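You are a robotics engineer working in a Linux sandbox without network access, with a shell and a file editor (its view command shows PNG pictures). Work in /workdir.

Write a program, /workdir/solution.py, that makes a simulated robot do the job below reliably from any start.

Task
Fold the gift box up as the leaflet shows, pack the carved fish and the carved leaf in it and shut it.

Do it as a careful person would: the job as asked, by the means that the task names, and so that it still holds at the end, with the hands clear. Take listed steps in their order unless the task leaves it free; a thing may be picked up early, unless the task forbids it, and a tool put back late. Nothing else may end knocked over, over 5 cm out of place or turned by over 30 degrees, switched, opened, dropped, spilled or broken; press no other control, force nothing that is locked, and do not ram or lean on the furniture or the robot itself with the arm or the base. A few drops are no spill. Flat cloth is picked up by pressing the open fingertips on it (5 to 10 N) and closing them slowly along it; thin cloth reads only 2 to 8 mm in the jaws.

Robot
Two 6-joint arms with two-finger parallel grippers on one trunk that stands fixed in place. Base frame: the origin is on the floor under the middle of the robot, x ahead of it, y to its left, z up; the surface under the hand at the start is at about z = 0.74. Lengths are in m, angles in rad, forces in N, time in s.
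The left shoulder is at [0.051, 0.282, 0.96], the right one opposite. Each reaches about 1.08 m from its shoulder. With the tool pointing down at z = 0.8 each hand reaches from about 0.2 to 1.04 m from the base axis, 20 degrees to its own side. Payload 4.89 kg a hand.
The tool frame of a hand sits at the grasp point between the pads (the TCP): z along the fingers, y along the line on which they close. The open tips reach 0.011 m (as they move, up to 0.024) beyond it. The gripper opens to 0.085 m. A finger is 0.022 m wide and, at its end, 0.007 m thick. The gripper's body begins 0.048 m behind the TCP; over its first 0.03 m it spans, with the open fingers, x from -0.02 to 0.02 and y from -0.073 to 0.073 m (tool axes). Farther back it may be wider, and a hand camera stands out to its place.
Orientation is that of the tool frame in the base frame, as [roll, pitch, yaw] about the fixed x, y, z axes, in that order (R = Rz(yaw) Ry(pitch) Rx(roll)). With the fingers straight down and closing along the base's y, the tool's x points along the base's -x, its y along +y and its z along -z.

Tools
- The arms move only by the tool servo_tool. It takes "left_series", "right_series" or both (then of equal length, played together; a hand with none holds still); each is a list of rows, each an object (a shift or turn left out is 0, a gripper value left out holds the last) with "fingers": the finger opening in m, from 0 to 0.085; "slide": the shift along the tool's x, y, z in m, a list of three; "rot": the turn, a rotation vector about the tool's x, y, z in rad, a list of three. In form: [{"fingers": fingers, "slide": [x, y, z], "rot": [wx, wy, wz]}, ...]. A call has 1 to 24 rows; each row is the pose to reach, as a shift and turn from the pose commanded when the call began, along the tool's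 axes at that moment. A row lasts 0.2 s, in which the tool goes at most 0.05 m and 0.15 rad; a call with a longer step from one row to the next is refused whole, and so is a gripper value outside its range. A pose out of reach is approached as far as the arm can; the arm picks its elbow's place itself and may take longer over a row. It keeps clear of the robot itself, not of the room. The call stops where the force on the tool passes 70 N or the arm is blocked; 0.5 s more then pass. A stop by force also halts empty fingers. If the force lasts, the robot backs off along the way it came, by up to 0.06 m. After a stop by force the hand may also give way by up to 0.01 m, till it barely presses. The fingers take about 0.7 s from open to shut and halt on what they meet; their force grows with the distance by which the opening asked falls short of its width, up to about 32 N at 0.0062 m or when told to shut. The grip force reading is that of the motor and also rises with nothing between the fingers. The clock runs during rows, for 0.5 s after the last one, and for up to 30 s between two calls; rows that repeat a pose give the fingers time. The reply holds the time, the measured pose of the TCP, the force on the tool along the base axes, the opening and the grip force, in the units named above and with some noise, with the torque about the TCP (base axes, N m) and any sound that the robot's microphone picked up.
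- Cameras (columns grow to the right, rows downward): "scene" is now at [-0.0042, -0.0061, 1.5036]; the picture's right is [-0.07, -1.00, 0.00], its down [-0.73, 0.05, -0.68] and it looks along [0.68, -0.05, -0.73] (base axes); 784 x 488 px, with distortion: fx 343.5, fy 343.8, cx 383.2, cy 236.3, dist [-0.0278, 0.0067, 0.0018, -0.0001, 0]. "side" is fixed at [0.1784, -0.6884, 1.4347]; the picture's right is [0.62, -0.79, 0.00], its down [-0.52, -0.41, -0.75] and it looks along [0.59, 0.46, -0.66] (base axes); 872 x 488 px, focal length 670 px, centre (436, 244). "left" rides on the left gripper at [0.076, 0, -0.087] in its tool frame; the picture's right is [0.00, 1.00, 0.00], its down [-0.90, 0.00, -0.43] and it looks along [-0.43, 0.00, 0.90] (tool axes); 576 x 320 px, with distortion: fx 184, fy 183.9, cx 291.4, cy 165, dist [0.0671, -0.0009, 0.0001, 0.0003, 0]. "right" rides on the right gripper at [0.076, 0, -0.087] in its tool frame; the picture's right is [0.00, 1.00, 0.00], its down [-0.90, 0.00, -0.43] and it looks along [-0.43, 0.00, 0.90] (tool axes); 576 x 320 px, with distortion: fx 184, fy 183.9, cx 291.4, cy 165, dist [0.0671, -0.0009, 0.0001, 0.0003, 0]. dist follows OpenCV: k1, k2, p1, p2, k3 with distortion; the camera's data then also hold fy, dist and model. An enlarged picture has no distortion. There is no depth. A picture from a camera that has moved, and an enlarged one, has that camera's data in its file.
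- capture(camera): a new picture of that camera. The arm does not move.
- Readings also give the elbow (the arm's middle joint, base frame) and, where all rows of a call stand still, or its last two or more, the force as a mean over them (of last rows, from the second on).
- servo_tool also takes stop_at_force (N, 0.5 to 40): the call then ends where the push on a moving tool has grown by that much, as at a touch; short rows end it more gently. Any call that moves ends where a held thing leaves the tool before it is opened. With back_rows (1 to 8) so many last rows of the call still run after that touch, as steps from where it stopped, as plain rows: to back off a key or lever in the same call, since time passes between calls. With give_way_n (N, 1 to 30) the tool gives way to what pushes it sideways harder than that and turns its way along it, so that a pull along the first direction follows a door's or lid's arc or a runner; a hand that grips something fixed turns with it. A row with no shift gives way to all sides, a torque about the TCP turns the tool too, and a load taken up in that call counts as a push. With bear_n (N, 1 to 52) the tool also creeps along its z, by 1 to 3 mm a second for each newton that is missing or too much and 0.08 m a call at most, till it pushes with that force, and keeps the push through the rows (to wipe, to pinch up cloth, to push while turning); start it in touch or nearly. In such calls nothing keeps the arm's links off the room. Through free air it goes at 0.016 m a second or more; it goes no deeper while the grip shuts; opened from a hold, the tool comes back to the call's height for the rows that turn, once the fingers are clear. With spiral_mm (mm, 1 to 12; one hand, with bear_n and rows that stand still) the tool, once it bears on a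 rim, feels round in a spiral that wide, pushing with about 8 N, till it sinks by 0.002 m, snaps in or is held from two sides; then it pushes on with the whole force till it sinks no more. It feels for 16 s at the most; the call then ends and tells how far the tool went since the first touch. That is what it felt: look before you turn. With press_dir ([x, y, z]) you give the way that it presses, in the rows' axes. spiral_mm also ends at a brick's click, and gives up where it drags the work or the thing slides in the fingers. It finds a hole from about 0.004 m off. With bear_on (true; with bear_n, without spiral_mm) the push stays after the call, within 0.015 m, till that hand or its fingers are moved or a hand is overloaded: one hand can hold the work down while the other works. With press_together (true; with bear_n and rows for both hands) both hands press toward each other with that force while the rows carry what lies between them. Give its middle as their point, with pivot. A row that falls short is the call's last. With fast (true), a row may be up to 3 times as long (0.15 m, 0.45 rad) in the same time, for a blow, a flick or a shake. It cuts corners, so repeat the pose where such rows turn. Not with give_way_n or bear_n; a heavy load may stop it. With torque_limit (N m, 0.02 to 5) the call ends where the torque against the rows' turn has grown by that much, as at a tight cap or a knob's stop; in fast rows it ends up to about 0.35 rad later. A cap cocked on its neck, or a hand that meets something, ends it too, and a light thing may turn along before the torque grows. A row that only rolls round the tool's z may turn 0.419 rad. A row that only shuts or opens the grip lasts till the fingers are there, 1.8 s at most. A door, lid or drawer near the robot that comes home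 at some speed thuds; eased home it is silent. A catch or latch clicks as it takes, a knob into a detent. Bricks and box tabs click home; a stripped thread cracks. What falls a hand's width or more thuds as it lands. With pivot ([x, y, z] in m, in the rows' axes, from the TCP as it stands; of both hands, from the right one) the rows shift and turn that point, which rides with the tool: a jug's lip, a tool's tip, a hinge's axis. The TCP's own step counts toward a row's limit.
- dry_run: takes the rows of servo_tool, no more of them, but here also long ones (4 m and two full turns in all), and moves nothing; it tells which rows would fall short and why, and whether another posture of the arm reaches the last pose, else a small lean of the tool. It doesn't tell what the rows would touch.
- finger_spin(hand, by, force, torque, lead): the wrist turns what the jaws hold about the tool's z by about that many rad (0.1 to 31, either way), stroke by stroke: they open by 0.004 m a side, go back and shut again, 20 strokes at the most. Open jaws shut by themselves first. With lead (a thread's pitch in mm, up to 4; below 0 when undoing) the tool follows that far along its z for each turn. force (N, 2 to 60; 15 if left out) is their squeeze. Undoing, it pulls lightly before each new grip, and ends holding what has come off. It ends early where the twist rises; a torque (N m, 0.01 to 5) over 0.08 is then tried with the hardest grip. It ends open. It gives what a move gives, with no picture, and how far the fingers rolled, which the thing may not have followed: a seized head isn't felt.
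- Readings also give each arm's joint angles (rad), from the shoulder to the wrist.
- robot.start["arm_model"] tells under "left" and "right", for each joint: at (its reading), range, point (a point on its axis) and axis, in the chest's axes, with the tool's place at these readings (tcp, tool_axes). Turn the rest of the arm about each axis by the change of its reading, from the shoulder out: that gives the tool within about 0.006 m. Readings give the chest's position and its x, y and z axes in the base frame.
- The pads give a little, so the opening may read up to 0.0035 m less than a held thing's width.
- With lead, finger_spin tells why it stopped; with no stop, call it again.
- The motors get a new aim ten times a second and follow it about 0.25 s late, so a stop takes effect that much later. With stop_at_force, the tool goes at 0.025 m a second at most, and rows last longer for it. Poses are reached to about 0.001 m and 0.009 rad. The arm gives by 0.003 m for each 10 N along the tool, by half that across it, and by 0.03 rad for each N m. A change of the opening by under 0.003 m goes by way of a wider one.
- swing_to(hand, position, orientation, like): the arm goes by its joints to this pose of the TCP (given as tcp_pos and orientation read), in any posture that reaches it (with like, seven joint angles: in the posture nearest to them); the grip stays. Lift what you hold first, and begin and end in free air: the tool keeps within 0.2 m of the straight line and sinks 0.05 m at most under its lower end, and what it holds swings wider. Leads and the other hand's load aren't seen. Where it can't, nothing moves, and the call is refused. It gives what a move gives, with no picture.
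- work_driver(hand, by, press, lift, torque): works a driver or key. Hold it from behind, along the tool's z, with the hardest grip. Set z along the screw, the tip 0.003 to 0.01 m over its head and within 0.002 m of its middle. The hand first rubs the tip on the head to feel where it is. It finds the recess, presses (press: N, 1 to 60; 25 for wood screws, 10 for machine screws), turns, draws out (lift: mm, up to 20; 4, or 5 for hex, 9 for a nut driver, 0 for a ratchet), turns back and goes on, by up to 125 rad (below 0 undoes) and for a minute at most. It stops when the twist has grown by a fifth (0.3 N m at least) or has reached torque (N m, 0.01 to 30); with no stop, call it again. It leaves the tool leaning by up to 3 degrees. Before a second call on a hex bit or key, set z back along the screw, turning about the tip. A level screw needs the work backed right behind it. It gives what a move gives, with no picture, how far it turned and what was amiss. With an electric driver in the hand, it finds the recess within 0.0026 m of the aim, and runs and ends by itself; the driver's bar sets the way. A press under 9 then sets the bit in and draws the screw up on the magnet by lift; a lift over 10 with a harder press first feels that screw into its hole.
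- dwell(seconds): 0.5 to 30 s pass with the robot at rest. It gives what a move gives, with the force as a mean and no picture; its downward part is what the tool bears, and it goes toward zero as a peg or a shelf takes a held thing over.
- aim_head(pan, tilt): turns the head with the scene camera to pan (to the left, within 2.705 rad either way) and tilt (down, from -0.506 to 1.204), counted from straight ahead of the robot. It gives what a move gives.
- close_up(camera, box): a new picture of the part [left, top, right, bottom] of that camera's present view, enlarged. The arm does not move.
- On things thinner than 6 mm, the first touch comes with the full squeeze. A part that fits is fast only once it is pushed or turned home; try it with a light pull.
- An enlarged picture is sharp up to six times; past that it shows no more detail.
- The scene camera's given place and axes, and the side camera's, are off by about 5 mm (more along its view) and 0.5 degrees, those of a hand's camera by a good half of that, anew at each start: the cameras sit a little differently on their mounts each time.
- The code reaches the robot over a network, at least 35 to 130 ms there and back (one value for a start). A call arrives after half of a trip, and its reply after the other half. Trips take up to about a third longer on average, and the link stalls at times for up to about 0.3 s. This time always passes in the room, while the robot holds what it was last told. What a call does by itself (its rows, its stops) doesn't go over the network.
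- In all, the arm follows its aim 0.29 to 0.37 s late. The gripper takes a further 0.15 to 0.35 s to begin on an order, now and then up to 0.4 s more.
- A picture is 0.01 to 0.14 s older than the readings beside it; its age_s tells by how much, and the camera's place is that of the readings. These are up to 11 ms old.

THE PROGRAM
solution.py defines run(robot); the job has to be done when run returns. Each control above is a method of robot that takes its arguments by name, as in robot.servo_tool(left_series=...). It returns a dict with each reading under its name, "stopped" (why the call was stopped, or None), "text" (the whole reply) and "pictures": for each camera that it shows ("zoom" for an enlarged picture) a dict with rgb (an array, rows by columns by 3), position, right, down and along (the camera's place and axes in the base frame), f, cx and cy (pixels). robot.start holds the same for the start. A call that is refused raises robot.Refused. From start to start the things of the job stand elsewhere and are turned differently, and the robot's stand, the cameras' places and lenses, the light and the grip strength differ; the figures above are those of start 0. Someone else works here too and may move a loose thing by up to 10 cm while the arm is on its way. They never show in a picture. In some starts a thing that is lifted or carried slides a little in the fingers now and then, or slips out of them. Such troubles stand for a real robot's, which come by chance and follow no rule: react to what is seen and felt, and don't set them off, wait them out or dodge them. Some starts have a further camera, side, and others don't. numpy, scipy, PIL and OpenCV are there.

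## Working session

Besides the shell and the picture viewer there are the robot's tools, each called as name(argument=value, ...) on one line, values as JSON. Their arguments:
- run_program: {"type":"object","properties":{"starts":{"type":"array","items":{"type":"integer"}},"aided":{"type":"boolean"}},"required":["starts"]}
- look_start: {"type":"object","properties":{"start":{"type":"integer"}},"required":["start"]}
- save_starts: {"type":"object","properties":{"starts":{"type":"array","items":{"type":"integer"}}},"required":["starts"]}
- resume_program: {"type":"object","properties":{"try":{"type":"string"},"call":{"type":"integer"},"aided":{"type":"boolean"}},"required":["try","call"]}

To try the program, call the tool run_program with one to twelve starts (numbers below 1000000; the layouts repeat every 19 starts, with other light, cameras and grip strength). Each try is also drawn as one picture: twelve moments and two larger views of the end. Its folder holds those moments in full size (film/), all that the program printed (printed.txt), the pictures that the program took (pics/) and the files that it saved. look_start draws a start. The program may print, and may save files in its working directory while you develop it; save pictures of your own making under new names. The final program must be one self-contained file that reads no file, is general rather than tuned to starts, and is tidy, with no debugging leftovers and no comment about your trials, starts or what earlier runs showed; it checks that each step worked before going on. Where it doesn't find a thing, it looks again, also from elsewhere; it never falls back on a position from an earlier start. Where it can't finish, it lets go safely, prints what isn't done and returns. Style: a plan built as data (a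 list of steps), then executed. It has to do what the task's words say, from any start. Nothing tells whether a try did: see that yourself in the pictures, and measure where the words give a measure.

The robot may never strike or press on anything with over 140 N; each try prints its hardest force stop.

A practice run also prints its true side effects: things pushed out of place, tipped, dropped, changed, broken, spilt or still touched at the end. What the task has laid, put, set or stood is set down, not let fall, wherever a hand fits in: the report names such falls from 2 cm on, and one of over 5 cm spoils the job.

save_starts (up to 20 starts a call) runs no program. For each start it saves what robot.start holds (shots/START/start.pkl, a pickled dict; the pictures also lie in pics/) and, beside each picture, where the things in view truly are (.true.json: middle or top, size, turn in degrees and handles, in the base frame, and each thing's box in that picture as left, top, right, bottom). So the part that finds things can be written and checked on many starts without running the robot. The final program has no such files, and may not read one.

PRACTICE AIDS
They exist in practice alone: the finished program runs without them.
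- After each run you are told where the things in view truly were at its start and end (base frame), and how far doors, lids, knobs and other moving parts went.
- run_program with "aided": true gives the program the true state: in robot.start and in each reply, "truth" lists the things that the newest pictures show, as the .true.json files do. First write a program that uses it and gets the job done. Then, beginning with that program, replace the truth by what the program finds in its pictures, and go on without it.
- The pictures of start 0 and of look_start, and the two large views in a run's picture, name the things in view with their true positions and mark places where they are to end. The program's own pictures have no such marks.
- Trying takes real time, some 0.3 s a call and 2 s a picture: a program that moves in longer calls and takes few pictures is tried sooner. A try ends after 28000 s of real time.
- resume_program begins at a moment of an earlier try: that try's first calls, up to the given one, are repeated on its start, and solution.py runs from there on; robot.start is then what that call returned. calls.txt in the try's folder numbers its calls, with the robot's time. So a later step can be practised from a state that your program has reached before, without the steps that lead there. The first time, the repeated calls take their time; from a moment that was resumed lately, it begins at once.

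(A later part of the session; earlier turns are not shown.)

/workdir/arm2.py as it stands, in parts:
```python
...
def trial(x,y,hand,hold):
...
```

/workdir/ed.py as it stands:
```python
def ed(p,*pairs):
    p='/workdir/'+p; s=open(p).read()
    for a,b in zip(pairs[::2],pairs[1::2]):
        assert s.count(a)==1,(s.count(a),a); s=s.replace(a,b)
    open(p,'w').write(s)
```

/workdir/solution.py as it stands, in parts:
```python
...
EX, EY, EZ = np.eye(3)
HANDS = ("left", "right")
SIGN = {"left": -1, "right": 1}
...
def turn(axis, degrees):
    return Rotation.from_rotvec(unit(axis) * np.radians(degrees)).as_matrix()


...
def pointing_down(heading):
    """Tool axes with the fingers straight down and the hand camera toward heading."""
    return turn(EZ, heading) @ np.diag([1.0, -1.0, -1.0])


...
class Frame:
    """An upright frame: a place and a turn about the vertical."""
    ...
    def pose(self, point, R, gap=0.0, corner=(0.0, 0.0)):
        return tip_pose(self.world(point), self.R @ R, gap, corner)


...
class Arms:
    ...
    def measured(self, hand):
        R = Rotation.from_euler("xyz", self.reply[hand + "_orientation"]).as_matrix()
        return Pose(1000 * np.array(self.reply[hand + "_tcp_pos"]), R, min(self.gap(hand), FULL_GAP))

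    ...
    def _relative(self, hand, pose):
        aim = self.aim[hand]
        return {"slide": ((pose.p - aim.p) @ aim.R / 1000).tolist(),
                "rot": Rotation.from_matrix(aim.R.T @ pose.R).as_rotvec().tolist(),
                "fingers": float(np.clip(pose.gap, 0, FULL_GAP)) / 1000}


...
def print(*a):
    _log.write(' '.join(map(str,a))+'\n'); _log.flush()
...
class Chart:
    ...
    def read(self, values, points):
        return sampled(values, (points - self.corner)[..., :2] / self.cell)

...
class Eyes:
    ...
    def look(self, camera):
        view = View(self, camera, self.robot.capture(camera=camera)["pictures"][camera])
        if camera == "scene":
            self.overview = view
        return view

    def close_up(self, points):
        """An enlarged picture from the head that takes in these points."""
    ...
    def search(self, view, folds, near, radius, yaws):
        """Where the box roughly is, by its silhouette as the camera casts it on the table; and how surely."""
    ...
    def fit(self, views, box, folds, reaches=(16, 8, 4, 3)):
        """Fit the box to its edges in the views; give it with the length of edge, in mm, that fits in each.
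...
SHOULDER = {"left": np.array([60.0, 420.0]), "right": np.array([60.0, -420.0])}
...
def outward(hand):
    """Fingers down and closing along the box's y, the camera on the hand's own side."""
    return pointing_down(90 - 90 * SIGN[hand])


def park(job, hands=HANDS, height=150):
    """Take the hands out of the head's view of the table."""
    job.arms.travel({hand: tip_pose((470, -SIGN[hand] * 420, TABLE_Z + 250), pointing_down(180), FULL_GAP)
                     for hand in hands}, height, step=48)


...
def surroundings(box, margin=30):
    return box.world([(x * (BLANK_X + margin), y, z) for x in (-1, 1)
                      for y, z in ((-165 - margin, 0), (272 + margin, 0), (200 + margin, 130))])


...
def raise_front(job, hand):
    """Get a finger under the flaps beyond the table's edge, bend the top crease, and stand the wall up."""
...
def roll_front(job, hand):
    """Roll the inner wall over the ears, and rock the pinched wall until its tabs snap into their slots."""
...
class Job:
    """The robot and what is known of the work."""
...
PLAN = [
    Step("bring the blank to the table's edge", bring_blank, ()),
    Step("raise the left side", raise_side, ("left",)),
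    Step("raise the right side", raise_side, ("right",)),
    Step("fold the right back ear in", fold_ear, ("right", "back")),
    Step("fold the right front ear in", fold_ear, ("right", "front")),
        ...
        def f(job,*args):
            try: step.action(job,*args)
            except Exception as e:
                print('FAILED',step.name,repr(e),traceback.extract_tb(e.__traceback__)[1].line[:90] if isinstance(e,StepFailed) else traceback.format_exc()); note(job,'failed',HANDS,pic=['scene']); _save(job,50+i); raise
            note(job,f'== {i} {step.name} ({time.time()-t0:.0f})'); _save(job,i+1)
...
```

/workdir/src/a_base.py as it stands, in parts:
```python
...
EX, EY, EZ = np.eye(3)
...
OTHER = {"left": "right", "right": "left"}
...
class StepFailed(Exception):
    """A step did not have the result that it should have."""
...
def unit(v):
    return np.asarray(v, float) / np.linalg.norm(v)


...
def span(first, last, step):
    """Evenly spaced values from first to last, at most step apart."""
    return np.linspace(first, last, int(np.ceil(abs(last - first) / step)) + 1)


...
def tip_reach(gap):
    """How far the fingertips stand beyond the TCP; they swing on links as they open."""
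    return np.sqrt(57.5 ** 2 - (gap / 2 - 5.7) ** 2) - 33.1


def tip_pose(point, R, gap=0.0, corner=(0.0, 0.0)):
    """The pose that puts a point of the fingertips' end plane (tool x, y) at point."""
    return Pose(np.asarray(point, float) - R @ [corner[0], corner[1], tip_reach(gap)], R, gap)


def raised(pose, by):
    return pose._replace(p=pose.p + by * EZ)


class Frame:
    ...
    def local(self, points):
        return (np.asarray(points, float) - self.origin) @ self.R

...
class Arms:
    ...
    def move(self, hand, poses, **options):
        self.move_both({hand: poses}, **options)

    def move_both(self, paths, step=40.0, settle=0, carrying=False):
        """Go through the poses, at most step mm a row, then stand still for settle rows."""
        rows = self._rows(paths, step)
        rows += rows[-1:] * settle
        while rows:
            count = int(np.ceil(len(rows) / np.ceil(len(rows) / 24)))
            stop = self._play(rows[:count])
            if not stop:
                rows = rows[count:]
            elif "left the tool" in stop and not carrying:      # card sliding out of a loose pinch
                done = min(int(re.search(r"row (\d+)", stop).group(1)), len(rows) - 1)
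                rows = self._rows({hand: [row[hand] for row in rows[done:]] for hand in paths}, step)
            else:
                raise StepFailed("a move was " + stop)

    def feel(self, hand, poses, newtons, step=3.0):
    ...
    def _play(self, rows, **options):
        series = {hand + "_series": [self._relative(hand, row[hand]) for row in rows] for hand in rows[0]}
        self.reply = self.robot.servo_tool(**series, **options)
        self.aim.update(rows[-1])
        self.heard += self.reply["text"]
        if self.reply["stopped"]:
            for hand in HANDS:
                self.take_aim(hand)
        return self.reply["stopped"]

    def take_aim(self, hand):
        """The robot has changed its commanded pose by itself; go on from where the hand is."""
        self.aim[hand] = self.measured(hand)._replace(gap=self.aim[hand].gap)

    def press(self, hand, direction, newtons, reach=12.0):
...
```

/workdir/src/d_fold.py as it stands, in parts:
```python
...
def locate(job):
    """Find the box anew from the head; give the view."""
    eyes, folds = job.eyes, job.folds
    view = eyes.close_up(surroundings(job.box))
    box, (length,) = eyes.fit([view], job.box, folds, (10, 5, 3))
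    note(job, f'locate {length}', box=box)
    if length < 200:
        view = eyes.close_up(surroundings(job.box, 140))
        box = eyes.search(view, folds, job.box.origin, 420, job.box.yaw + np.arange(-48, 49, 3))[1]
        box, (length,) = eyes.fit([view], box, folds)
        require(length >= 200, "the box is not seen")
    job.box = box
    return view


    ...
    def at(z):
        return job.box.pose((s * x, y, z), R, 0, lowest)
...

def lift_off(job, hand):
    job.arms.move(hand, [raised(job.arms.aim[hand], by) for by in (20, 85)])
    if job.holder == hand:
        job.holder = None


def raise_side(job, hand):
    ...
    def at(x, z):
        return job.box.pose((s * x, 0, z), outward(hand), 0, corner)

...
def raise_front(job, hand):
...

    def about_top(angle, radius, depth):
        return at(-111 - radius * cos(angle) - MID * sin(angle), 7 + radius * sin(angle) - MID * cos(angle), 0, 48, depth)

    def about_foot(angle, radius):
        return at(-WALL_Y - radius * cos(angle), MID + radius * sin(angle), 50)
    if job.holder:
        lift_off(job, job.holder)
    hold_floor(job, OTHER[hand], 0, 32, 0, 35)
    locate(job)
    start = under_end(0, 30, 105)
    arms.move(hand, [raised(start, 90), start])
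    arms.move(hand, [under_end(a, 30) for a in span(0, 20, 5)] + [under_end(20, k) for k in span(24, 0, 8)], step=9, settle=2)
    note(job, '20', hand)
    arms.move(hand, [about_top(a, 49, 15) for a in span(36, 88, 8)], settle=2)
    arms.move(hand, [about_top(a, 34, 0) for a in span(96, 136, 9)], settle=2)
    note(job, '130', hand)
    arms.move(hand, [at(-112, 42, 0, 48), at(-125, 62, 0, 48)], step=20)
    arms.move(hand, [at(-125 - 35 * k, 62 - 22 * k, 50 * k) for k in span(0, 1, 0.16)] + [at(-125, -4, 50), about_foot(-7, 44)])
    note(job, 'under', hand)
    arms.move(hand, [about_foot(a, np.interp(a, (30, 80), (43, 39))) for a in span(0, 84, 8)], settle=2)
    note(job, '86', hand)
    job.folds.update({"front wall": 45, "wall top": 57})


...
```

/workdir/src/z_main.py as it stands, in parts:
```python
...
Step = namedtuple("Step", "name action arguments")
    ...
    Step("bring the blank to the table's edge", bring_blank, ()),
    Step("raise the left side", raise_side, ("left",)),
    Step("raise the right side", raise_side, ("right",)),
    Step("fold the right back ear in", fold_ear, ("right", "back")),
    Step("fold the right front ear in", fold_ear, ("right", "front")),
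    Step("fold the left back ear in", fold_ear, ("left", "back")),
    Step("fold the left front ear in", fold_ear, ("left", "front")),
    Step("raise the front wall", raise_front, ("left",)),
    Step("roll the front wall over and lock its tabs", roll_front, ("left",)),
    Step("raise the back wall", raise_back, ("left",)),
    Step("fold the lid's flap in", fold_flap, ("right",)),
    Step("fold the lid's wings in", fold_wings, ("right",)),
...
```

```bash
cd /workdir && tail -22 runs/034_start1/log.txt | cut -c1-250; echo; tail -22 runs/034_start6/log.txt | cut -c1-250; echo; sed -E "s/array//g; s/ +/ /g; s/\[ /[/g" runs/034_start12/log.txt | cut -c1-210 | tail -n +38
```

```text
[64 132s] == 5 fold the left back ear in (245): box[-0.3 -0.9  1. ] 0.0/0 LS85 RS86 LFE-38 RFE85 LBE92 RBE92
[67 141s] pinched: l tip[-80.8 -42.2  18.6] F[ 0.4  0.1 -0.1] g17.3 box[-0.3 -0.9  1. ] 0.0/0 LS88 RS86 LFE158 RFE84 LBE92 RBE92
[70 145s] locate 370 d[0.2 0.1] -0.1: box[-0.3 -0.9  1. ] 0.0/0 LS86 RS86 LFE84 RFE84 LBE92 RBE92
[70 145s] check left front ear 45816 1000: box[-0.5 -1.   1. ] 0.1/0 LS86 RS86 LFE84 RFE84 LBE92 RBE92
[70 145s] == 6 fold the left front ear in (264): box[-0.5 -1.   1. ] 0.1/0 LS86 RS86 LFE84 RFE84 LBE92 RBE92
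[74 153s] hold: r tip[-0.1 31.5 -0.4] F[ 1.6 -3.8 35.3] g0.0 box[-0.5 -3.   1. ] 0.1/0 LS86 RS86 LFE84 RFE84 LBE92 RBE92
[75 153s] locate 285 d[-0.1 -2.3] -0.1: box[-0.5 -3.   1. ] 0.1/0 LS86 RS86 LFE84 RFE84 LBE92 RBE92
   >> 76 ['left hand out of reach, approached as far as the arm can: row 9 (row 9: the arm would meet the other arm; short by 0.007 m and 0.122 rad)']
[77 159s] 20: l tip[ -45.3 -109.3   98.6] F[ 0.2 -0.6 -0.1] g48.7 box[-0.5 -0.7  1. ] 0.2/0 LS86 RS86 LFE84 RFE84 LBE92 RBE92
[79 164s] 130: l tip[-78.1 -50.3 102. ] F[ 0.1  0.4 -0.1] g48.7 box[-0.5 -0.7  1. ] 0.2/0 LS85 RS86
   >> 81 ['left hand out of reach, approached as far as the arm can: row 7 (row 7: the arm would meet the other arm; short by 0.011 m and 0.14 rad)']
[81 168s] under: l tip[-60.9 -91.2 150.2] F[-0.1 -0.1 -0.3] g85.2 box[-0.5 -0.7  1. ] 0.2/0 LS85 RS86
[82 171s] 86: l tip[-88.5 -45.1 172.3] F[-0.2  0.4  0.1] g85.2 box[-0.5 -0.7  1. ] 0.2/0 LS85 RS86
[82 171s] == 7 raise the front wall (304): box[-0.5 -0.7  1. ] 0.2/0 LS85 RS86
[84 179s] down: l tip[-66.  -75.4 119.7] F[-0.1  0.3  0. ] g25.5 box[-0.5  0.3  1. ] 0.2/0 LS85 RS86
[86 182s] lean 14: l tip[-63.  -81.2 124.8] F[ 0.6 -0.9 -0.4] g0.0 box[-0.5  0.3  1. ] 0.2/0 LS85 RS86
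[87 183s] lean -5: l tip[-63.  -81.1 123.2] F[0.4 0.  0.5] g0.0 box[-0.5  0.3  1. ] 0.2/0 LS85 RS86
[91 190s] seated: l tip[-85.1 -78.3 149.3] F[-0.  -0.  -0.2] g0.1 box[-0.5  0.3  1. ] 0.2/0 LS85 RS86
FAILED roll the front wall over and lock its tabs StepFailed('the tabs did not click into their slots') require(arms.heard.count("click") >= 2, "the tabs did not click into their slots")
[93 192s] failed: l tip[-100.5  -47.   231.3] F[ 0.  -1.   0.4] g0.1 r tip[-0.2 26.1 75.7] F[-0.1 -0.  -0.3] g0.0 box[-0.5 -0.7  1. ] 0.2/0 LS85 RS86
Not done: roll the front wall over and lock its tabs the tabs did not click into their slots
[95 192s] end: box[-0.5 -0.7  1. ] 0.2/0 LS85 RS86

[69 146s] locate 370 d[0.4 0.2] -0.0: box[1.  0.8 1. ] 0.5/0 LS85 RS85 LFE87 RFE87 LBE93 RBE94
[69 146s] check left front ear 40025 802: box[0.6 0.6 1. ] 0.5/0 LS85 RS85 LFE87 RFE87 LBE93 RBE94
[69 146s] == 6 fold the left front ear in (250): box[0.6 0.6 1. ] 0.5/0 LS85 RS85 LFE87 RFE87 LBE93 RBE94
[73 154s] hold: r tip[ 0.5 33.2 -0.4] F[ 1.5 -1.1 33.5] g0.0 box[ 0.6 -0.4  1. ] 0.5/0 LS85 RS85 LFE87 RFE87 LBE93 RBE94
[74 154s] locate 305 d[ 0.4 -1.1] -0.2: box[ 0.6 -0.4  1. ] 0.5/0 LS85 RS85 LFE87 RFE87 LBE93 RBE94
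   >> 75 ['left hand out of reach, approached as far as the arm can: row 7 (row 7: the arm would meet the other arm; short by 0.004 m and 0.07 rad)']
   >> 76 ['left hand out of reach, approached as far as the arm can: row 5 (row 5: the arm would meet the other arm; short by 0.009 m and 0.0 rad)']
[76 158s] 20: l tip[ -56.6 -105.6   91.6] F[ 0.2  0.1 -0.8] g47.6 box[0.2 0.7 1. ] 0.6/0 LS85 RS85 LFE87 RFE87 LBE93 RBE94
   >> 77 ['left hand out of reach, approached as far as the arm can: row 1 (row 1: the arm would meet the other arm; short by 0.004 m and 0.0 rad)']
[78 162s] 130: l tip[-75.1 -84.1  89.8] F[-0.2 -0.1  0.1] g47.6 box[0.2 0.7 1. ] 0.6/0 LS85 RS85 LFE87 RFE87 LBE93 RBE94
   >> 79 ['left hand out of reach, approached as far as the arm can: row 3 (row 3: the arm would meet the other arm; short by 0.012 m and 0.0 rad)']
[80 166s] under: l tip[-73.8 -80.2  65.9] F[0.7 0.3 0. ] g85.0 box[0.2 0.7 1. ] 0.6/0 LS85 RS85 LFE87 RFE87 LBE93 RBE94
[81 170s] 86: l tip[-95.1 -65.5 119.8] F[-0.1  0.1  0.4] g85.0 box[0.2 0.7 1. ] 0.6/0 LS85 RS85 LFE87 RFE87 LBE93 RBE94
[81 170s] == 7 raise the front wall (284): box[0.2 0.7 1. ] 0.6/0 LS85 RS85 LFE87 RFE87 LBE93 RBE94
[83 177s] down: l tip[-94.1 -56.5  56.4] F[0.4 0.1 0. ] g25.9 box[0.2 0.7 1. ] 0.6/0 LS85 RS85 LFE87 RFE87 LBE93 RBE94
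[85 180s] lean 14: l tip[-89.4 -62.1  54.9] F[ 0.6 -0.2 -0.3] g0.0 box[0.2 0.7 1. ] 0.6/0 LS85 RS85 LFE87 RFE87 LBE93 RBE94
[86 181s] lean -5: l tip[-89.1 -61.5  54.3] F[-1.   0.4 -0.2] g0.0 box[0.2 0.7 1. ] 0.6/0 LS85 RS85 LFE87 RFE87 LBE93 RBE94
[90 188s] seated: l tip[-97.7 -80.1  81.3] F[-0.1  0.1  0.2] g0.1 box[0.2 0.7 1. ] 0.6/0 LS85 RS85 LFE87 RFE87 LBE93 RBE94
FAILED roll the front wall over and lock its tabs StepFailed('the tabs did not click into their slots') require(arms.heard.count("click") >= 2, "the tabs did not click into their slots")
[92 191s] failed: l tip[-79.4 -97.6 165.3] F[-0.7  0.8 -0.3] g0.1 r tip[-0.7 26.8 74.8] F[0.5 0.5 0.6] g0.0 box[ 0.2 -0.3  1. ] 0.6/0 LS85 RS85
Not done: roll the front wall over and lock its tabs the tabs did not click into their slots
[94 191s] end: box[ 0.2 -0.3  1. ] 0.6/0 LS85 RS85

[81 168s] check left front ear 46858 1113: box[-0.9 -0.4 1. ] -0.4/0 LS85 RS84 LFE86 RFE85 LBE92 RBE92
[81 168s] == 6 fold the left front ear in (277): box[-0.9 -0.4 1. ] -0.4/0 LS85 RS84 LFE86 RFE85 LBE92 RBE92
[85 176s] hold: r tip[-2.3 31.6 -0.5] F[-0.4 -2.7 34. ] g0.0 box[0.1 -1.4 1. ] -0.4/0 LS85 RS84 LFE85 RFE85 LBE92 RBE92
[86 176s] locate 340 d[0.4 -1.1] -0.1: box[0.1 -1.4 1. ] -0.4/0 LS85 RS84 LFE85 RFE85 LBE92 RBE92
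[88 183s] 20: l tip[-14.1 -131. 15.4] F[0.7 -6. 0.6] g48.7 box[-0.3 -0.2 1. ] -0.3/0 LS85 RS84 LFE85 RFE85 LBE92 RBE92 FW12 WT9 IW8
[90 188s] 130: l tip[-14.1 -64.4 30.4] F[-1.2 -3.2 1.1] g48.3 box[-0.3 -0.2 1. ] -0.3/0 LS85 RS84 LFE85 RFE85 LBE92 RBE92 FW6 WT119 IW10
[92 192s] under: l tip[-16.2 -83.3 30.1] F[0.4 0.5 -0.7] g84.8 box[-0.3 -0.2 1. ] -0.3/0 LS85 RS84 LFE85 RFE85 LBE92 RBE92 WT60 IW1
[93 196s] 86: l tip[-15.2 -43.7 73.7] F[-0.6 -3. 0.8] g85.1 box[-0.3 -0.2 1. ] -0.3/0 LS85 RS83 LFE89 RFE88 LBE92 RBE92 FW83 WT60 IW1
[93 196s] == 7 raise the front wall (321): box[-0.3 -0.2 1. ] -0.3/0 LS85 RS83 LFE89 RFE88 LBE92 RBE92 FW83 WT60 IW1
 >> 95 ['stopped in row 19 (left hand): the held thing left the tool; the commanded pose is now the measured one']
[96 204s] down: l tip[-14.5 -55.5 11.9] F[-0.9 3.3 2.2] g26.2 box[-0.3 -0.2 1. ] -0.3/0 LS90 RS92 LFE90 RFE91 LBE92 RBE92 FW90 WT98 IW55
[98 206s] lean 14: l tip[-14.5 -60.9 13.4] F[2.8 2.3 0.6] g14.2 box[-0.3 0.8 4. ] 0.7/2 WT71 IW101
[99 208s] lean -5: l tip[-14.5 -62.4 12.7] F[1.6 -0.8 8.5] g10.5 box[-1.3 1.8 1. ] 0.7/0 WT72 IW108
 >> 101 ['heard: click, click']
[103 216s] seated: l tip[-29.3 -64. 47.6] F[1.6 -0.9 15. ] g0.0 box[-1.3 0.8 1. ] 0.7/0 WT83 IW96
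[105 219s] == 8 roll the front wall over and lock its tabs (360): box[-1.3 0.8 2. ] 0.7/0 WT84
[107 221s] locate 1110 d[-0.8 -1.4] 0.3: box[-1.3 0.8 2. ] 0.7/0 WT84
[109 225s] gripped: r tip[39.4 -63.1 21.6] F[0. -0. -0.1] g9.5 box[-0.5 0.1 2. ] 0.4/0 IW96
[114 236s] upright: l tip[-104.1 61.9 117.6] F[0.1 0.2 -0.8] g24.7 box[-0.5 -0.9 2. ] 0.4/0 IW96 LID9 LW4
[116 240s] pinched: l tip[-62.7 72.8 146.7] F[0.4 -0.2 0.3] g3.1 box[-0.5 0.1 1. ] 0.4/0 IW96 BW82 LID8
[120 246s] seated: l tip[-62.7 73.9 146.9] F[0.1 0. 2.6] g3.4 box[-0.5 0.1 2. ] 0.4/0 LID9
[120 246s] == 9 raise the back wall (400): box[-0.5 0.1 2. ] 0.4/0 LID9
[122 253s] pushed: l tip[-70.6 73.7 138.8] F[0.3 0.1 2. ] g3.2 r tip[0.2 46.7 157.5] F[-0. 0.2 4.4] g0.1 box[-2.5 -2.9 1. ] -1.6/0 BW79 LID12 FLAP120
[123 255s] == 10 fold the lid's flap in (414): box[-1.5 -2.9 1. ] -0.6/0 BW78 LID11 FLAP61
[128 265s] turned: l tip[-61.7 73.8 146.5] F[4.2 0.9 3.1] g3.1 r tip[83. 62. 114.8] F[-3.9 -0.6 1. ] g3.1 box[0.5 -1.9 1. ] 0.4/0 BW78 LID12 FLAP61 RW88
[133 275s] turned: l tip[-82.4 61.8 117.8] F[1.1 -0. 0. ] g3.1 r tip[91. 66.5 115.1] F[-1.8 0.4 1.7] g2.9 box[1.5 -1.9 2. ] 1.4/0 BW78 LID11 FLAP61 LW87 RW48
[139 285s] gripped: l tip[-39.1 -61.8 25.9] F[-0.6 -1. 0.1] g9.5 box[0.4 2.1 2. ] 0.4/0 LID9 FLAP61 RW47
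[143 291s] == 11 fold the lid's wings in (471): box[0.4 2.1 1. ] 0.4/0 BW36 RW44
[145 295s] locate 670 d[1. -0.2] 0.3: box[0.4 2.1 1. ] 0.4/0 
 see fish 0.69 [708.4 321.6 759. ] 108
 see fish 0.90 [705.6 320.4 759. ] 112
[151 307s] gripped 9.0: l tip[-358.1 78.6 14.3] F[-0.2 -0.2 0.1] g41.5 box[-0.6 2.3 1. ] 0.1/0 BW36 LW43
 see fish 0.71 [631.2 -74.7 811.6] 150
[153 311s] carried [-7.1 -10.1 0. ]: l tip[38.9 4.4 64.6] F[-0.2 0.5 -0.3] g41.5 box[-0.6 2.3 1. ] 0.1/0 BW36 RW44
 >> 155 ["stopped in row 4 (left hand): the force on the tool changed by as much as was asked; the commanded pose now lies on the row's line, as far along as the tool got"]
[155 316s] down: l tip[30.5 -7.4 8.1] F[-0.2 -0. 0.6] g41.5 box[-0.6 2.3 1. ] 0.1/0 BW36 RW44
 see fish 0.51 [620.1 -66.6 753. ] 150
[159 321s] packed? [2.8 -49.7 13. ] [78.1 54.6 13. ]: box[-0.6 2.3 1. ] 0.1/0 BW36 FLAP61 RW44
[159 321s] == 12 pack the fish (505): box[-0.6 2.3 1. ] 0.1/0 BW36 FLAP61 RW44
[161 324s] locate 670 d[0. 0.] -0.0: box[-0.6 2.3 1. ] 0.1/0 
 see leaf 0.71 [628.4 289.2 759. ] 110
 see leaf 0.90 [628.4 289.2 759. ] 112
[167 335s] gripped 9.0: l tip[-326.3 2.1 12.3] F[-0.1 -0.2 0.1] g50.3 box[-0.6 2.3 1. ] 0.2/0 BW36 LW43
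 see leaf 0.76 [631. 2.6 812.1] 150
[169 338s] carried [-3.8 -6.2 0. ]: l tip[-37.2 3.6 65.1] F[-1. 0.1 0. ] g50.3 box[-0.6 2.3 1. ] 0.2/0 BW36 LW43
 >> 171 ["stopped in row 4 (left hand): the force on the tool changed by as much as was asked; the commanded pose now lies on the row's line, as far along as the tool got"]
[171 343s] down: l tip[-40.8 -1.3 6.3] F[0.1 -0.7 -0.7] g50.3 box[-0.6 2.3 1. ] 0.2/0 BW36 LW43
 see leaf 0.89 [626.9 5.4 753. ] 148
[175 348s] packed? [-69.8 -41.4 13. ] [-5. 52.6 13. ]: box[-0.6 2.3 1. ] 0.2/0 BW36 FLAP61 RW44
[175 348s] == 13 pack the leaf (535): box[-0.6 2.3 1. ] 0.2/0 BW36 FLAP61 RW44
[177 352s] locate 665 d[-0. 0.] 0.0: box[-0.6 2.3 1. ] 0.2/0 
[179 357s] rim: l tip[34.8 -53.6 49. ] F[-3.6 -1.5 15.6] g0.0 box[-0.5 2.3 1. ] 0.1/0 BW36 RW44
[179 357s] == 14 hold the tray (544): box[-0.5 2.3 1. ] 0.1/0 BW36 RW44
[181 366s] 56: r tip[50.4 3.2 144.2] F[-0.3 1.2 -0.1] g58.3 box[0.5 2.3 3. ] 0.1/1 BW91 LID32 FLAP60 RW43
[182 368s] over: r tip[49.9 -11.4 156.7] F[-0. 0.8 0.8] g58.3 box[0.5 2.3 1. ] 0.1/0 BW91 LID31 FLAP60 RW43
[183 371s] on top: r tip[54.3 -13.1 151.3] F[1.2 -1.1 3.1] g58.3 box[0.5 2.3 1. ] 0.1/0 BW85 LID36 FLAP61 RW47
[183 371s] == 15 lower the lid (566): box[0.5 2.3 1. ] 0.1/0 BW85 LID36 FLAP61 RW47
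[184 374s] both: l tip[-79.1 -0.5 138.9] F[-0.5 -0.2 1.7] g58.4 r tip[78.5 1.5 138.3] F[-0.1 -0.4 0.9] g58.3 box[0.5 3.3 1. ] 0.1/0 LID39 FLAP61 LW43 RW48
[185 378s] squeezed: l tip[-55.3 -2.3 135.3] F[-5.4 -0.5 1.8] g59.1 r tip[53.9 -1.2 134.2] F[6.1 0.1 -0.3] g59.2 box[-0.5 5.3 2. ] -0.9/0 LID41 FLAP61 LW98 RW97
[186 380s] 42: l tip[-55.9 -22.8 116.1] F[-4.2 -0.6 0.7] g59.1 r tip[54.2 -21. 114.7] F[4.4 -0.3 1.9] g58.7 box[-1.6 7.3 1. ] -0.9/0 LID46 FLAP61 LW99 RW95
[187 382s] 24: l tip[-54.4 -38.2 83.4] F[-4.3 -0.2 0.2] g59.1 r tip[53.2 -37.7 83.7] F[4.5 0.5 1.4] g58.7 box[-1.6 8.3 1. ] -0.9/0 LID62 FLAP61 LW103 RW96
[189 384s] locate 815 d[0.9 6. ] -1.0: box[0.4 8.3 1. ] -0.9/0 LID62 FLAP61 LW87 RW87
[189 384s] check lid 26888 12959: box[-0.5 2.3 1. ] 0.2/0 LID62 FLAP61 LW87 RW87
[189 384s] == 16 tuck the wings in (585): box[-0.5 2.3 1. ] 0.2/0 LID62 FLAP61 LW87 RW87
[191 390s] backed: l tip[-2.1 -78.7 101. ] F[0.3 0. -0.1] g0.0 r tip[0.5 38.3 59.8] F[0.5 0.7 0.1] g85.3 box[-0.5 2.3 1. ] 0.2/0 BW91 LID62 FLAP61 LW87 RW87
[192 393s] tucked: l tip[-0.2 -59.2 53.5] F[0.1 -1.4 0.2] g0.0 r tip[0.4 38.6 59.9] F[0.2 1.5 -0.6] g85.3 box[-0.6 7.3 1. ] 0.2/0 BW90 LID62 FLAP92 LW87 RW87
[193 396s] 11: l tip[-0.3 -59.6 52.9] F[-0.1 -3. -0.6] g0.0 r tip[0.3 32.6 51.7] F[1.2 3. 4.4] g86.4 box[-0.5 6.3 1. ] 0.2/0 BW91 LID76 FLAP103 LW87 RW87
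[195 400s] shut: l tip[-0.3 -107.4 94.6] F[0. 0.1 -0.1] g0.0 r tip[0. 29.1 41. ] F[-0. 0.6 3.8] g86.1 box[-1.5 3.3 1. ] 0.2/0 BW91 LID90 FLAP91 LW87 RW87
[196 401s] free: l tip[-0.2 -107.4 94.6] F[-0.2 0.1 0.1] g0.0 r tip[1.6 38.9 116.5] F[0.3 -0.1 0.5] g85.2 box[-1.5 3.3 1. ] 0.2/0 BW91 LID90 FLAP91 LW87 RW87
[198 405s] locate 1005 d[-0.8 1.4] 0.1: box[-1.5 3.3 1. ] 0.2/0 RW87
[198 405s] check lid 28117 0: box[-0.7 1.9 1. ] 0.1/0 RW87
[198 405s] == 17 tuck the flap in and shut the lid (611): box[-0.7 1.9 1. ] 0.1/0 RW87
[198 405s] end: box[-0.7 1.9 1. ] 0.1/0 RW87
```

```bash
cd /workdir && cat > probe_tail.py <<'EOF'
import traceback,time
note=lambda *a,**k:0
class A(Arms):
    def __init__(s,d): s.reply=d; s.aim={h:s.measured(h) for h in HANDS}; s.log=[]; s.heard=''
    def _play(s,rows,**o):
        ln=[f for f in traceback.extract_stack() if f.name not in('_play','move','move_both','travel','feel','set_gap','follow')][-1]
        for r in rows: s.aim.update(r); s.log.append((dict(s.aim),f'{ln.name}:{ln.lineno}'))
    def force(s,h): return np.zeros(3)
    def gap(s,h): return 9
    def tip(s,h,c=0): return s.aim[h].p
    def press(s,*a): pass
require=lambda *a:0; locate=check_fold=lambda *a:0
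HF=hold_floor
def run(robot):
    global hold_floor
    out=open('log.txt','w'); job=Job(robot); park(job); real=job.arms
    def dry(log,tag,every=3):
        log=log[::every]; res=[]; k=0; t0=time.time()
        while k<len(log):
            part=log[k:k+21]; first=part[0][0]
            rows=[{h:first[h]._replace(p=first[h].p+(0,-SIGN[h]*120,60)) for h in HANDS}]+[r for r,_ in part]
            try: r=robot.dry_run(**{h+'_series':[real._relative(h,row[h]) for row in rows] for h in HANDS}); t=r['text']
            except robot.Refused as e: t='REFUSED '+str(e)
            m=[int(x) for x in re.findall(r'row (\d+)',t)]
            if 'short by' in t or 'REFUSED' in t: res.append((part[max(0,m[0]-2)][1] if m else '',k,t[:330]))
            elif not hasattr(dry,'shown'): dry.shown=1; out.write('OK looks like: '+t+'\n')
            k+=21
        out.write(f'{tag} ({time.time()-t0:.0f}s) '+''.join(f'\n    {x}' for x in res)+'\n'); out.flush()
    def new(x,y):
        J=Job.__new__(Job); J.arms=A(real.reply); J.holder=None; J.folds={}; J.box=Frame((x,y,740),-90); return J
    for x,y in [(620,-30),(620,-110),(620,-190),(570,-240),(570,-80),(522,-30),(522,-160)]:
        for hold in [(0,32,0,35),(0,32,12,33),(0,32,20,30)]:
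            J=new(x,y); hand,o='right','left'
            J.arms.aim={hand:J.box.pose((SIGN[hand]*74,-85,70),pointing_down(-90),36),o:J.box.pose((SIGN[o]*40,0,70),turn(EY,25*SIGN[o])@outward(o))}
            hold_floor=lambda j,h,*a:HF(j,h,*hold)
            raise_front(J,hand); roll_front(J,hand); dry(J.arms.log,f'{x} {y} front {hold}')
        hold_floor=HF
        for i,st in enumerate(PLAN):
            if i>8 and st.action is not pack: J.arms.log=[]; st.action(J,*st.arguments); dry(J.arms.log,f'{x} {y} {i}')
        J=new(x,y)
        for i,st in enumerate(PLAN[1:7]): st.action(J,*st.arguments)
        dry(J.arms.log,f'{x} {y} 1-6',5)
EOF
cat src/*.py probe_tail.py > solution.py; python -c "compile(open('solution.py').read(),'s','exec')"
```

```text
(no output)
```

run_program(starts=[18], aided=true)

```text
start 18: the program ran to its end; ended at 17 s after 155 calls; force stops 0; side effects: none; picture: runs/035_start18/film.png
truly, at the start (base frame, m): gift box middle [0.725, 0.017, 0.741], turned -83.0 degrees; carved fish middle [0.627, 0.278, 0.758], turned -104.0 degrees; gift box inside top [0.726, 0.018, 0.743], turned -83.0 degrees; carved leaf middle [0.709, 0.258, 0.758], turned -104.0 degrees; order board middle [0.668, 0.267, 0.744], turned -104.0 degrees; duster middle [0.686, 0.499, 0.758], its own corners [[0.747, 0.561, 0.741], [0.788, 0.443, 0.753], [0.56, 0.438, 0.741], [0.644, 0.606, 0.741]], 34% lying open; gift box left side middle [0.711, 0.126, 0.741], turned to 0.0 degrees (shut 90.0, open 0.0); gift box right front ear middle [0.647, -0.102, 0.741], turned to -0.0 degrees (shut 90.0, open 0.0); orange t-shirt middle [0.891, 0.477, 0.783], its own corners (two of the hem, then the upper outer ends) [[0.9, 0.383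, 0.744], [0.874, 0.487, 0.742], [1.019, 0.397, 0.752], [0.825, 0.412, 0.741]], the middle of its top edge [0.924, 0.587, 0.744], 12% lying open; gift box left front ear middle [0.62, 0.114, 0.741], turned to -0.0 degrees (shut 90.0, open 0.0); gift box inner wall middle [0.585, 0.0, 0.741], turned to 0.0 degrees (shut 90.0, open 0.0); gift box wall top middle [0.61, 0.003, 0.741], turned to -0.0 degrees (shut 90.0, open 0.0); gift box left back ear middle [0.799, 0.136, 0.741], turned to 0.0 degrees (shut 90.0, open 0.0); gift box front wall middle [0.636, 0.006, 0.741], turned to -0.0 degrees (shut 90.0, open 0.0); gift box right side middle [0.738, -0.091, 0.741], turned to 0.0 degrees (shut 90.0, open 0.0); gift box left lid wing middle [0.887, 0.137, 0.741], turned to 0.0 degrees (shut 90.0, open 0.0)
truly, at the end (base frame, m): gift box middle [0.725, 0.017, 0.741], turned -83.0 degrees; carved fish middle [0.627, 0.278, 0.758], turned -104.0 degrees; gift box inside top [0.726, 0.018, 0.743], turned -83.0 degrees; carved leaf middle [0.709, 0.258, 0.758], turned -104.0 degrees; duster middle [0.686, 0.499, 0.758], its own corners [[0.747, 0.561, 0.741], [0.788, 0.443, 0.753], [0.56, 0.438, 0.741], [0.644, 0.606, 0.741]], 34% lying open; order board middle [0.668, 0.267, 0.744], turned -104.0 degrees; gift box left front ear middle [0.62, 0.114, 0.741], turned to -0.0 degrees (shut 90.0, open 0.0); gift box right front ear middle [0.647, -0.102, 0.741], turned to -0.0 degrees (shut 90.0, open 0.0)
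truly, parts that move: gift box left side turns from 90 (shut) to 0 (open) degrees: 0 at the start, 0 to 0 on the way, 0 at the end; gift box right front ear turns from 90 (shut) to 0 (open) degrees: -0 at the start, -0 to -0 on the way, -0 at the end; gift box left front ear turns from 90 (shut) to 0 (open) degrees: -0 at the start, -0 to -0 on the way, -0 at the end; gift box inner wall turns from 90 (shut) to 0 (open) degrees: 0 at the start, 0 to 0 on the way, 0 at the end; gift box wall top turns from 90 (shut) to 0 (open) degrees: -0 at the start, -0 to -0 on the way, -0 at the end; gift box left back ear turns from 90 (shut) to 0 (open) degrees: 0 at the start, 0 to 0 on the way, 0 at the end; gift box front wall turns from 90 (shut) to 0 (open) degrees: -0 at the start, -0 to -0 on the way, -0 at the end; gift box right side turns from 90 (shut) to 0 (open) degrees: 0 at the start, 0 to 0 on the way, 0 at the end
```

```bash
cd /workdir; cat runs/035_start18/log.txt | cut -c1-300 | grep -B1 -E "^ |OK" | grep -v "^--" | head -70; head -5 runs/035_start18/log.txt | cut -c1-200
```

```text
OK looks like: every row is in reach
620 -110 front (0, 32, 0, 35) (1s) 
    ('lift_off:678', 42, 'left hand would fall short: row 11 (row 11: joint 3 at its end (1 is at the shoulder); short by 0.033 m and 0.0 rad; no clear posture reaches the last pose from here; it does with the tool turned by [-0.157, -0.192, 0.105] rad about the base axes)')
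620 -190 front (0, 32, 0, 35) (2s) 
    ('hold_floor:666', 0, 'left hand would fall short: row 4, 5, 6, 7, 8, 9, 10, 11, 12, 13, 14, 15, 16, 17, 18, 19, 20, 21, 22 (row 4: joint 3 at its end (1 is at the shoulder); short by 0.014 m and 0.175 rad; no clear posture reaches the last pose from here; it does with the tool turned by [-0.297
    ('raise_front:757', 21, 'left hand would fall short: row 2, 3, 4, 5, 6, 7, 8, 9, 10, 11, 12, 13, 14, 15, 16, 17, 18, 19, 20, 21, 22 (row 2: joint 3 at its end (1 is at the shoulder); short by 0.089 m and 0.0 rad; no clear posture reaches the last pose from here; it does with the tool turned by [
    ('roll_front:784', 42, 'left hand would fall short: row 2, 3, 4, 5, 6, 7, 8, 9, 10, 11 (row 2: joint 3 at its end (1 is at the shoulder); short by 0.089 m and 0.0 rad; no clear posture reaches the last pose from here; it does with the tool turned by [-0.297, -0.367, 0.209] rad about the base axe
620 -190 front (0, 32, 12, 33) (2s) 
    ('hold_floor:666', 0, 'left hand would fall short: row 4, 5, 6, 7, 8, 9, 10, 11, 12, 13, 17, 18, 20, 22 (row 4: the arm is stretched; short by 0.005 m and 0.035 rad; no clear posture reaches the last pose from here; it does with the tool turned by [-0.14, -0.175, 0.14] rad about the base axes)')
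    ('raise_front:759', 21, 'left hand would fall short: row 2, 3, 4, 5, 6, 9, 10, 16 (row 2: joint 3 at its end (1 is at the shoulder); short by 0.006 m and 0.0 rad; no clear posture reaches the last pose from here; it does with the tool turned by [-0.14, -0.175, 0.14] rad about the base axes)')
    ('roll_front:784', 42, 'left hand would fall short: row 2, 3, 4, 9, 10, 11 (row 2: joint 3 at its end (1 is at the shoulder); short by 0.006 m and 0.0 rad; no clear posture reaches the last pose from here; it does with the tool turned by [-0.14, -0.175, 0.14] rad about the base axes)')
570 -240 front (0, 32, 0, 35) (2s) 
    ('hold_floor:666', 0, 'left hand would fall short: row 4, 5, 6, 7, 8, 9, 10, 11, 12, 13, 14, 15, 16, 17, 18, 19, 20, 21, 22 (row 4: joint 3 at its end (1 is at the shoulder); short by 0.013 m and 0.14 rad; no clear posture reaches the last pose from here; it does with the tool turned by [-0.297,
    ('raise_front:757', 21, 'left hand would fall short: row 2, 3, 4, 5, 6, 7, 8, 9, 10, 11, 12, 13, 14, 15, 16, 17, 18, 19, 20, 21, 22 (row 2: joint 3 at its end (1 is at the shoulder); short by 0.068 m and 0.0 rad; no clear posture reaches the last pose from here; it does with the tool turned by [
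    ('roll_front:784', 42, 'left hand would fall short: row 2, 3, 4, 5, 6, 7, 8, 9, 10, 11 (row 2: joint 3 at its end (1 is at the shoulder); short by 0.068 m and 0.0 rad; no clear posture reaches the last pose from here; it does with the tool turned by [-0.297, -0.367, 0.209] rad about the base axe
570 -240 front (0, 32, 12, 33) (1s) 
    ('lift_off:678', 42, 'left hand would fall short: row 11 (row 11: joint 3 at its end (1 is at the shoulder); short by 0.009 m and 0.0 rad; no clear posture reaches the last pose from here; it does with the tool turned by [-0.14, -0.175, 0.14] rad about the base axes)')
522 -160 front (0, 32, 20, 30) (1s) 
    ('raise_front:760', 21, "right hand would fall short: row 6 (row 6: the arm would meet the robot's body; short by 0.003 m and 0.0 rad; another posture of the arm reaches the last pose)")
OK looks like: every row is in reach
620 -30 front (0, 32, 0, 35) (1s) 
620 -30 front (0, 32, 12, 33) (1s) 
620 -30 front (0, 32, 20, 30) (1s) 
620 -30 9 (0s) 
```

```bash
cd /workdir
python - <<'EOF'
from ed import ed
ed('src/a_base.py',
'''                raise StepFailed("a move was " + stop)
''','''                raise StepFailed("a move ended early: " + stop)
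''',
'''        if self.reply["stopped"]:
            for hand in HANDS:
                self.take_aim(hand)
        return self.reply["stopped"]

    def take_aim(self, hand):
        """The robot has changed its commanded pose by itself; go on from where the hand is."""
        self.aim[hand] = self.measured(hand)._replace(gap=self.aim[hand].gap)
''','''        fell_short = "out of reach" in self.reply["text"]
        if self.reply["stopped"] or fell_short:
            for hand in HANDS:
                self.take_aim(hand)
        require(not fell_short, "a pose is out of reach")
        return self.reply["stopped"]

    def take_aim(self, hand):
        """The robot has changed its commanded pose by itself; go on from where the hand is."""
        self.aim[hand] = self.measured(hand)._replace(gap=self.aim[hand].gap)
''')
ed('src/d_fold.py',
'''    """Find the box anew from the head; give the view."""
    eyes, folds = job.eyes, job.folds
    view = eyes.close_up(surroundings(job.box))
    box, (length,) = eyes.fit([view], job.box, folds, (10, 5, 3))
    note(job, f'locate {length}', box=box)
    if length < 200:
        view = eyes.close_up(surroundings(job.box, 140))
        box = eyes.search(view, folds, job.box.origin, 420, job.box.yaw + np.arange(-48, 49, 3))[1]
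        box, (length,) = eyes.fit([view], box, folds)
        require(length >= 200, "the box is not seen")
    job.box = box
    return view
''','''    """Find the box anew, where it was or else farther off, from the head or else from a hand; give the view."""
    eyes, folds = job.eyes, job.folds
    for camera in ("scene", "scene", "left", "right", "scene"):
        view = eyes.close_up(surroundings(job.box)) if camera == "scene" else eyes.look(camera)
        box, (length,) = eyes.fit([view], job.box, folds, (10, 5, 3))
        elsewhere = eyes.search(view, folds, job.box.origin, 420, job.box.yaw + np.arange(-48, 49, 4))[1]
        elsewhere, (other_length,) = eyes.fit([view], elsewhere, folds)
        note(job, f'locate {length} {other_length} {job.box.local(elsewhere.origin)[:2]}', box=box)
        if other_length > 1.2 * length + 50:
            box, length = elsewhere, other_length
        if length >= 150:
            shift, job.box = np.linalg.norm(box.origin - job.box.origin), box
            if shift < 20:
                return view
    raise StepFailed("the box is not seen")
''',
'hold_floor(job, OTHER[hand], 0, 32, 0, 35)','hold_floor(job, OTHER[hand], 0, 32, 20, 30)',
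'''    arms.move(hand, [at(-125 - 35 * k, 62 - 22 * k, 50 * k) for k in span(0, 1, 0.16)] + [at(-125, -4, 50), about_foot(-7, 44)])
''','''    arms.move(hand, [at(-125 - 30 * k, 62 - 17 * k, 35 * k) for k in span(0, 1, 0.2)]
              + [at(-136, 8, 45), at(-123, -4, 50), about_foot(-7, 44)], step=25)
''',
'''def lift_off(job, hand):
    job.arms.move(hand, [raised(job.arms.aim[hand], by) for by in (20, 85)])
''','''def lift_off(job, hand):
    """Raise the hand out of the box, a little toward its shoulder."""
    aim = job.arms.aim[hand]
    inward = np.append(unit(SHOULDER[hand] - aim.p[:2]), 0)
    job.arms.move(hand, [raised(aim, 20), raised(aim, 55), raised(aim._replace(p=aim.p + 8 * inward), 85)])
''')
ed('src/z_main.py',
'''    Step("raise the left side", raise_side, ("left",)),
    Step("raise the right side", raise_side, ("right",)),
    Step("fold the right back ear in", fold_ear, ("right", "back")),
    Step("fold the right front ear in", fold_ear, ("right", "front")),
    Step("fold the left back ear in", fold_ear, ("left", "back")),
    Step("fold the left front ear in", fold_ear, ("left", "front")),
    Step("raise the front wall", raise_front, ("left",)),
    Step("roll the front wall over and lock its tabs", roll_front, ("left",)),
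''','''    Step("raise the right side", raise_side, ("right",)),
    Step("raise the left side", raise_side, ("left",)),
    Step("fold the left back ear in", fold_ear, ("left", "back")),
    Step("fold the left front ear in", fold_ear, ("left", "front")),
    Step("fold the right back ear in", fold_ear, ("right", "back")),
    Step("fold the right front ear in", fold_ear, ("right", "front")),
    Step("raise the front wall", raise_front, ("right",)),
    Step("roll the front wall over and lock its tabs", roll_front, ("right",)),
''')
EOF
python - <<'EOF'
import sys; sys.argv=['x']
exec(open('/workdir/arm2.py').read().split("if __name__")[0])
# clearance between the holder and the back ears / sides
def dense(gap):
    t=tip_reach(gap); P=[]
    prof=[(0,7,11),(7,7,11),(8,13,7),(25,13,11),(38,15,14),(45,28,14),(62,42,14),(63,42,20),(90,63,20),(110,60,37)]
    for b in np.arange(0,110,2.):
        y=np.interp(b,[p[0] for p in prof],[p[1] for p in prof]); x=np.interp(b,[p[0] for p in prof],[p[2] for p in prof])
        P+=[(a*x,c*y,t-b) for a in(-1,0,1) for c in np.linspace(-1,1,15)]
    return np.array(P)
E=np.array([(s*x,y,z) for s in(-1,1) for x in np.arange(34,85,2.) for y in (61.8,64.8) for z in np.arange(5,46,2.) if z<35+(x-34)*.53]+[(s*81,y,47) for s in(-1,1) for y in np.arange(-63,63,2.)])
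for x,y,lean,back in [(0,32,0,35),(0,32,20,30),(-10,32,20,30),(-15,32,20,30),(-20,32,20,30),(-15,36,20,30),(-15,32,20,33),(-15,32,18,32)]:
    s=-1; R=turn(EX,-back)@turn(EY,lean*s)@outward('left'); lo=-np.sign(R[2,:2].round(3))*(11,7); p=tip_pose((s*x,y,0),R,0,lo)
    print((x,y,lean,back),'ear clearance',cKDTree(E).query(p.p+dense(0)@R.T)[0].min().round(1),[trial(*q,'right',(x,y,lean,back)) for q in[(620,-190)]])
EOF
```

```text
(0, 32, 0, 35) ear clearance 20.0 [{'arm': (156, '793', 3, 3), 'hh': (20, '787'), 'hand-arm': (82, '793'), 'reach': (-54,)}]
(0, 32, 20, 30) ear clearance 11.6 [{'arm': (151, '793', 3, 3), 'hh': (5, '787'), 'hand-arm': (76, '793'), 'reach': (29,)}]
(-10, 32, 20, 30) ear clearance 13.4 [{'arm': (149, '793', 3, 3), 'hh': (13, '787'), 'hand-arm': (74, '793'), 'reach': (23,)}]
(-15, 32, 20, 30) ear clearance 8.5 [{'arm': (147, '793', 3, 3), 'hh': (18, '787'), 'hand-arm': (74, '787'), 'reach': (20,)}]
(-20, 32, 20, 30) ear clearance 3.8 [{'arm': (146, '793', 3, 3), 'hh': (15, '793'), 'hand-arm': (74, '787'), 'reach': (17,)}]
(-15, 36, 20, 30) ear clearance 7.8 [{'arm': (151, '793', 3, 3), 'hh': (19, '787'), 'hand-arm': (78, '787'), 'reach': (17,)}]
(-15, 32, 20, 33) ear clearance 8.2 [{'arm': (153, '793', 3, 3), 'hh': (20, '787'), 'hand-arm': (80, '787'), 'reach': (12,)}]
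(-15, 32, 18, 32) ear clearance 6.9 [{'arm': (151, '793', 3, 3), 'hh': (18, '787'), 'hand-arm': (78, '787'), 'reach': (5,)}]
```

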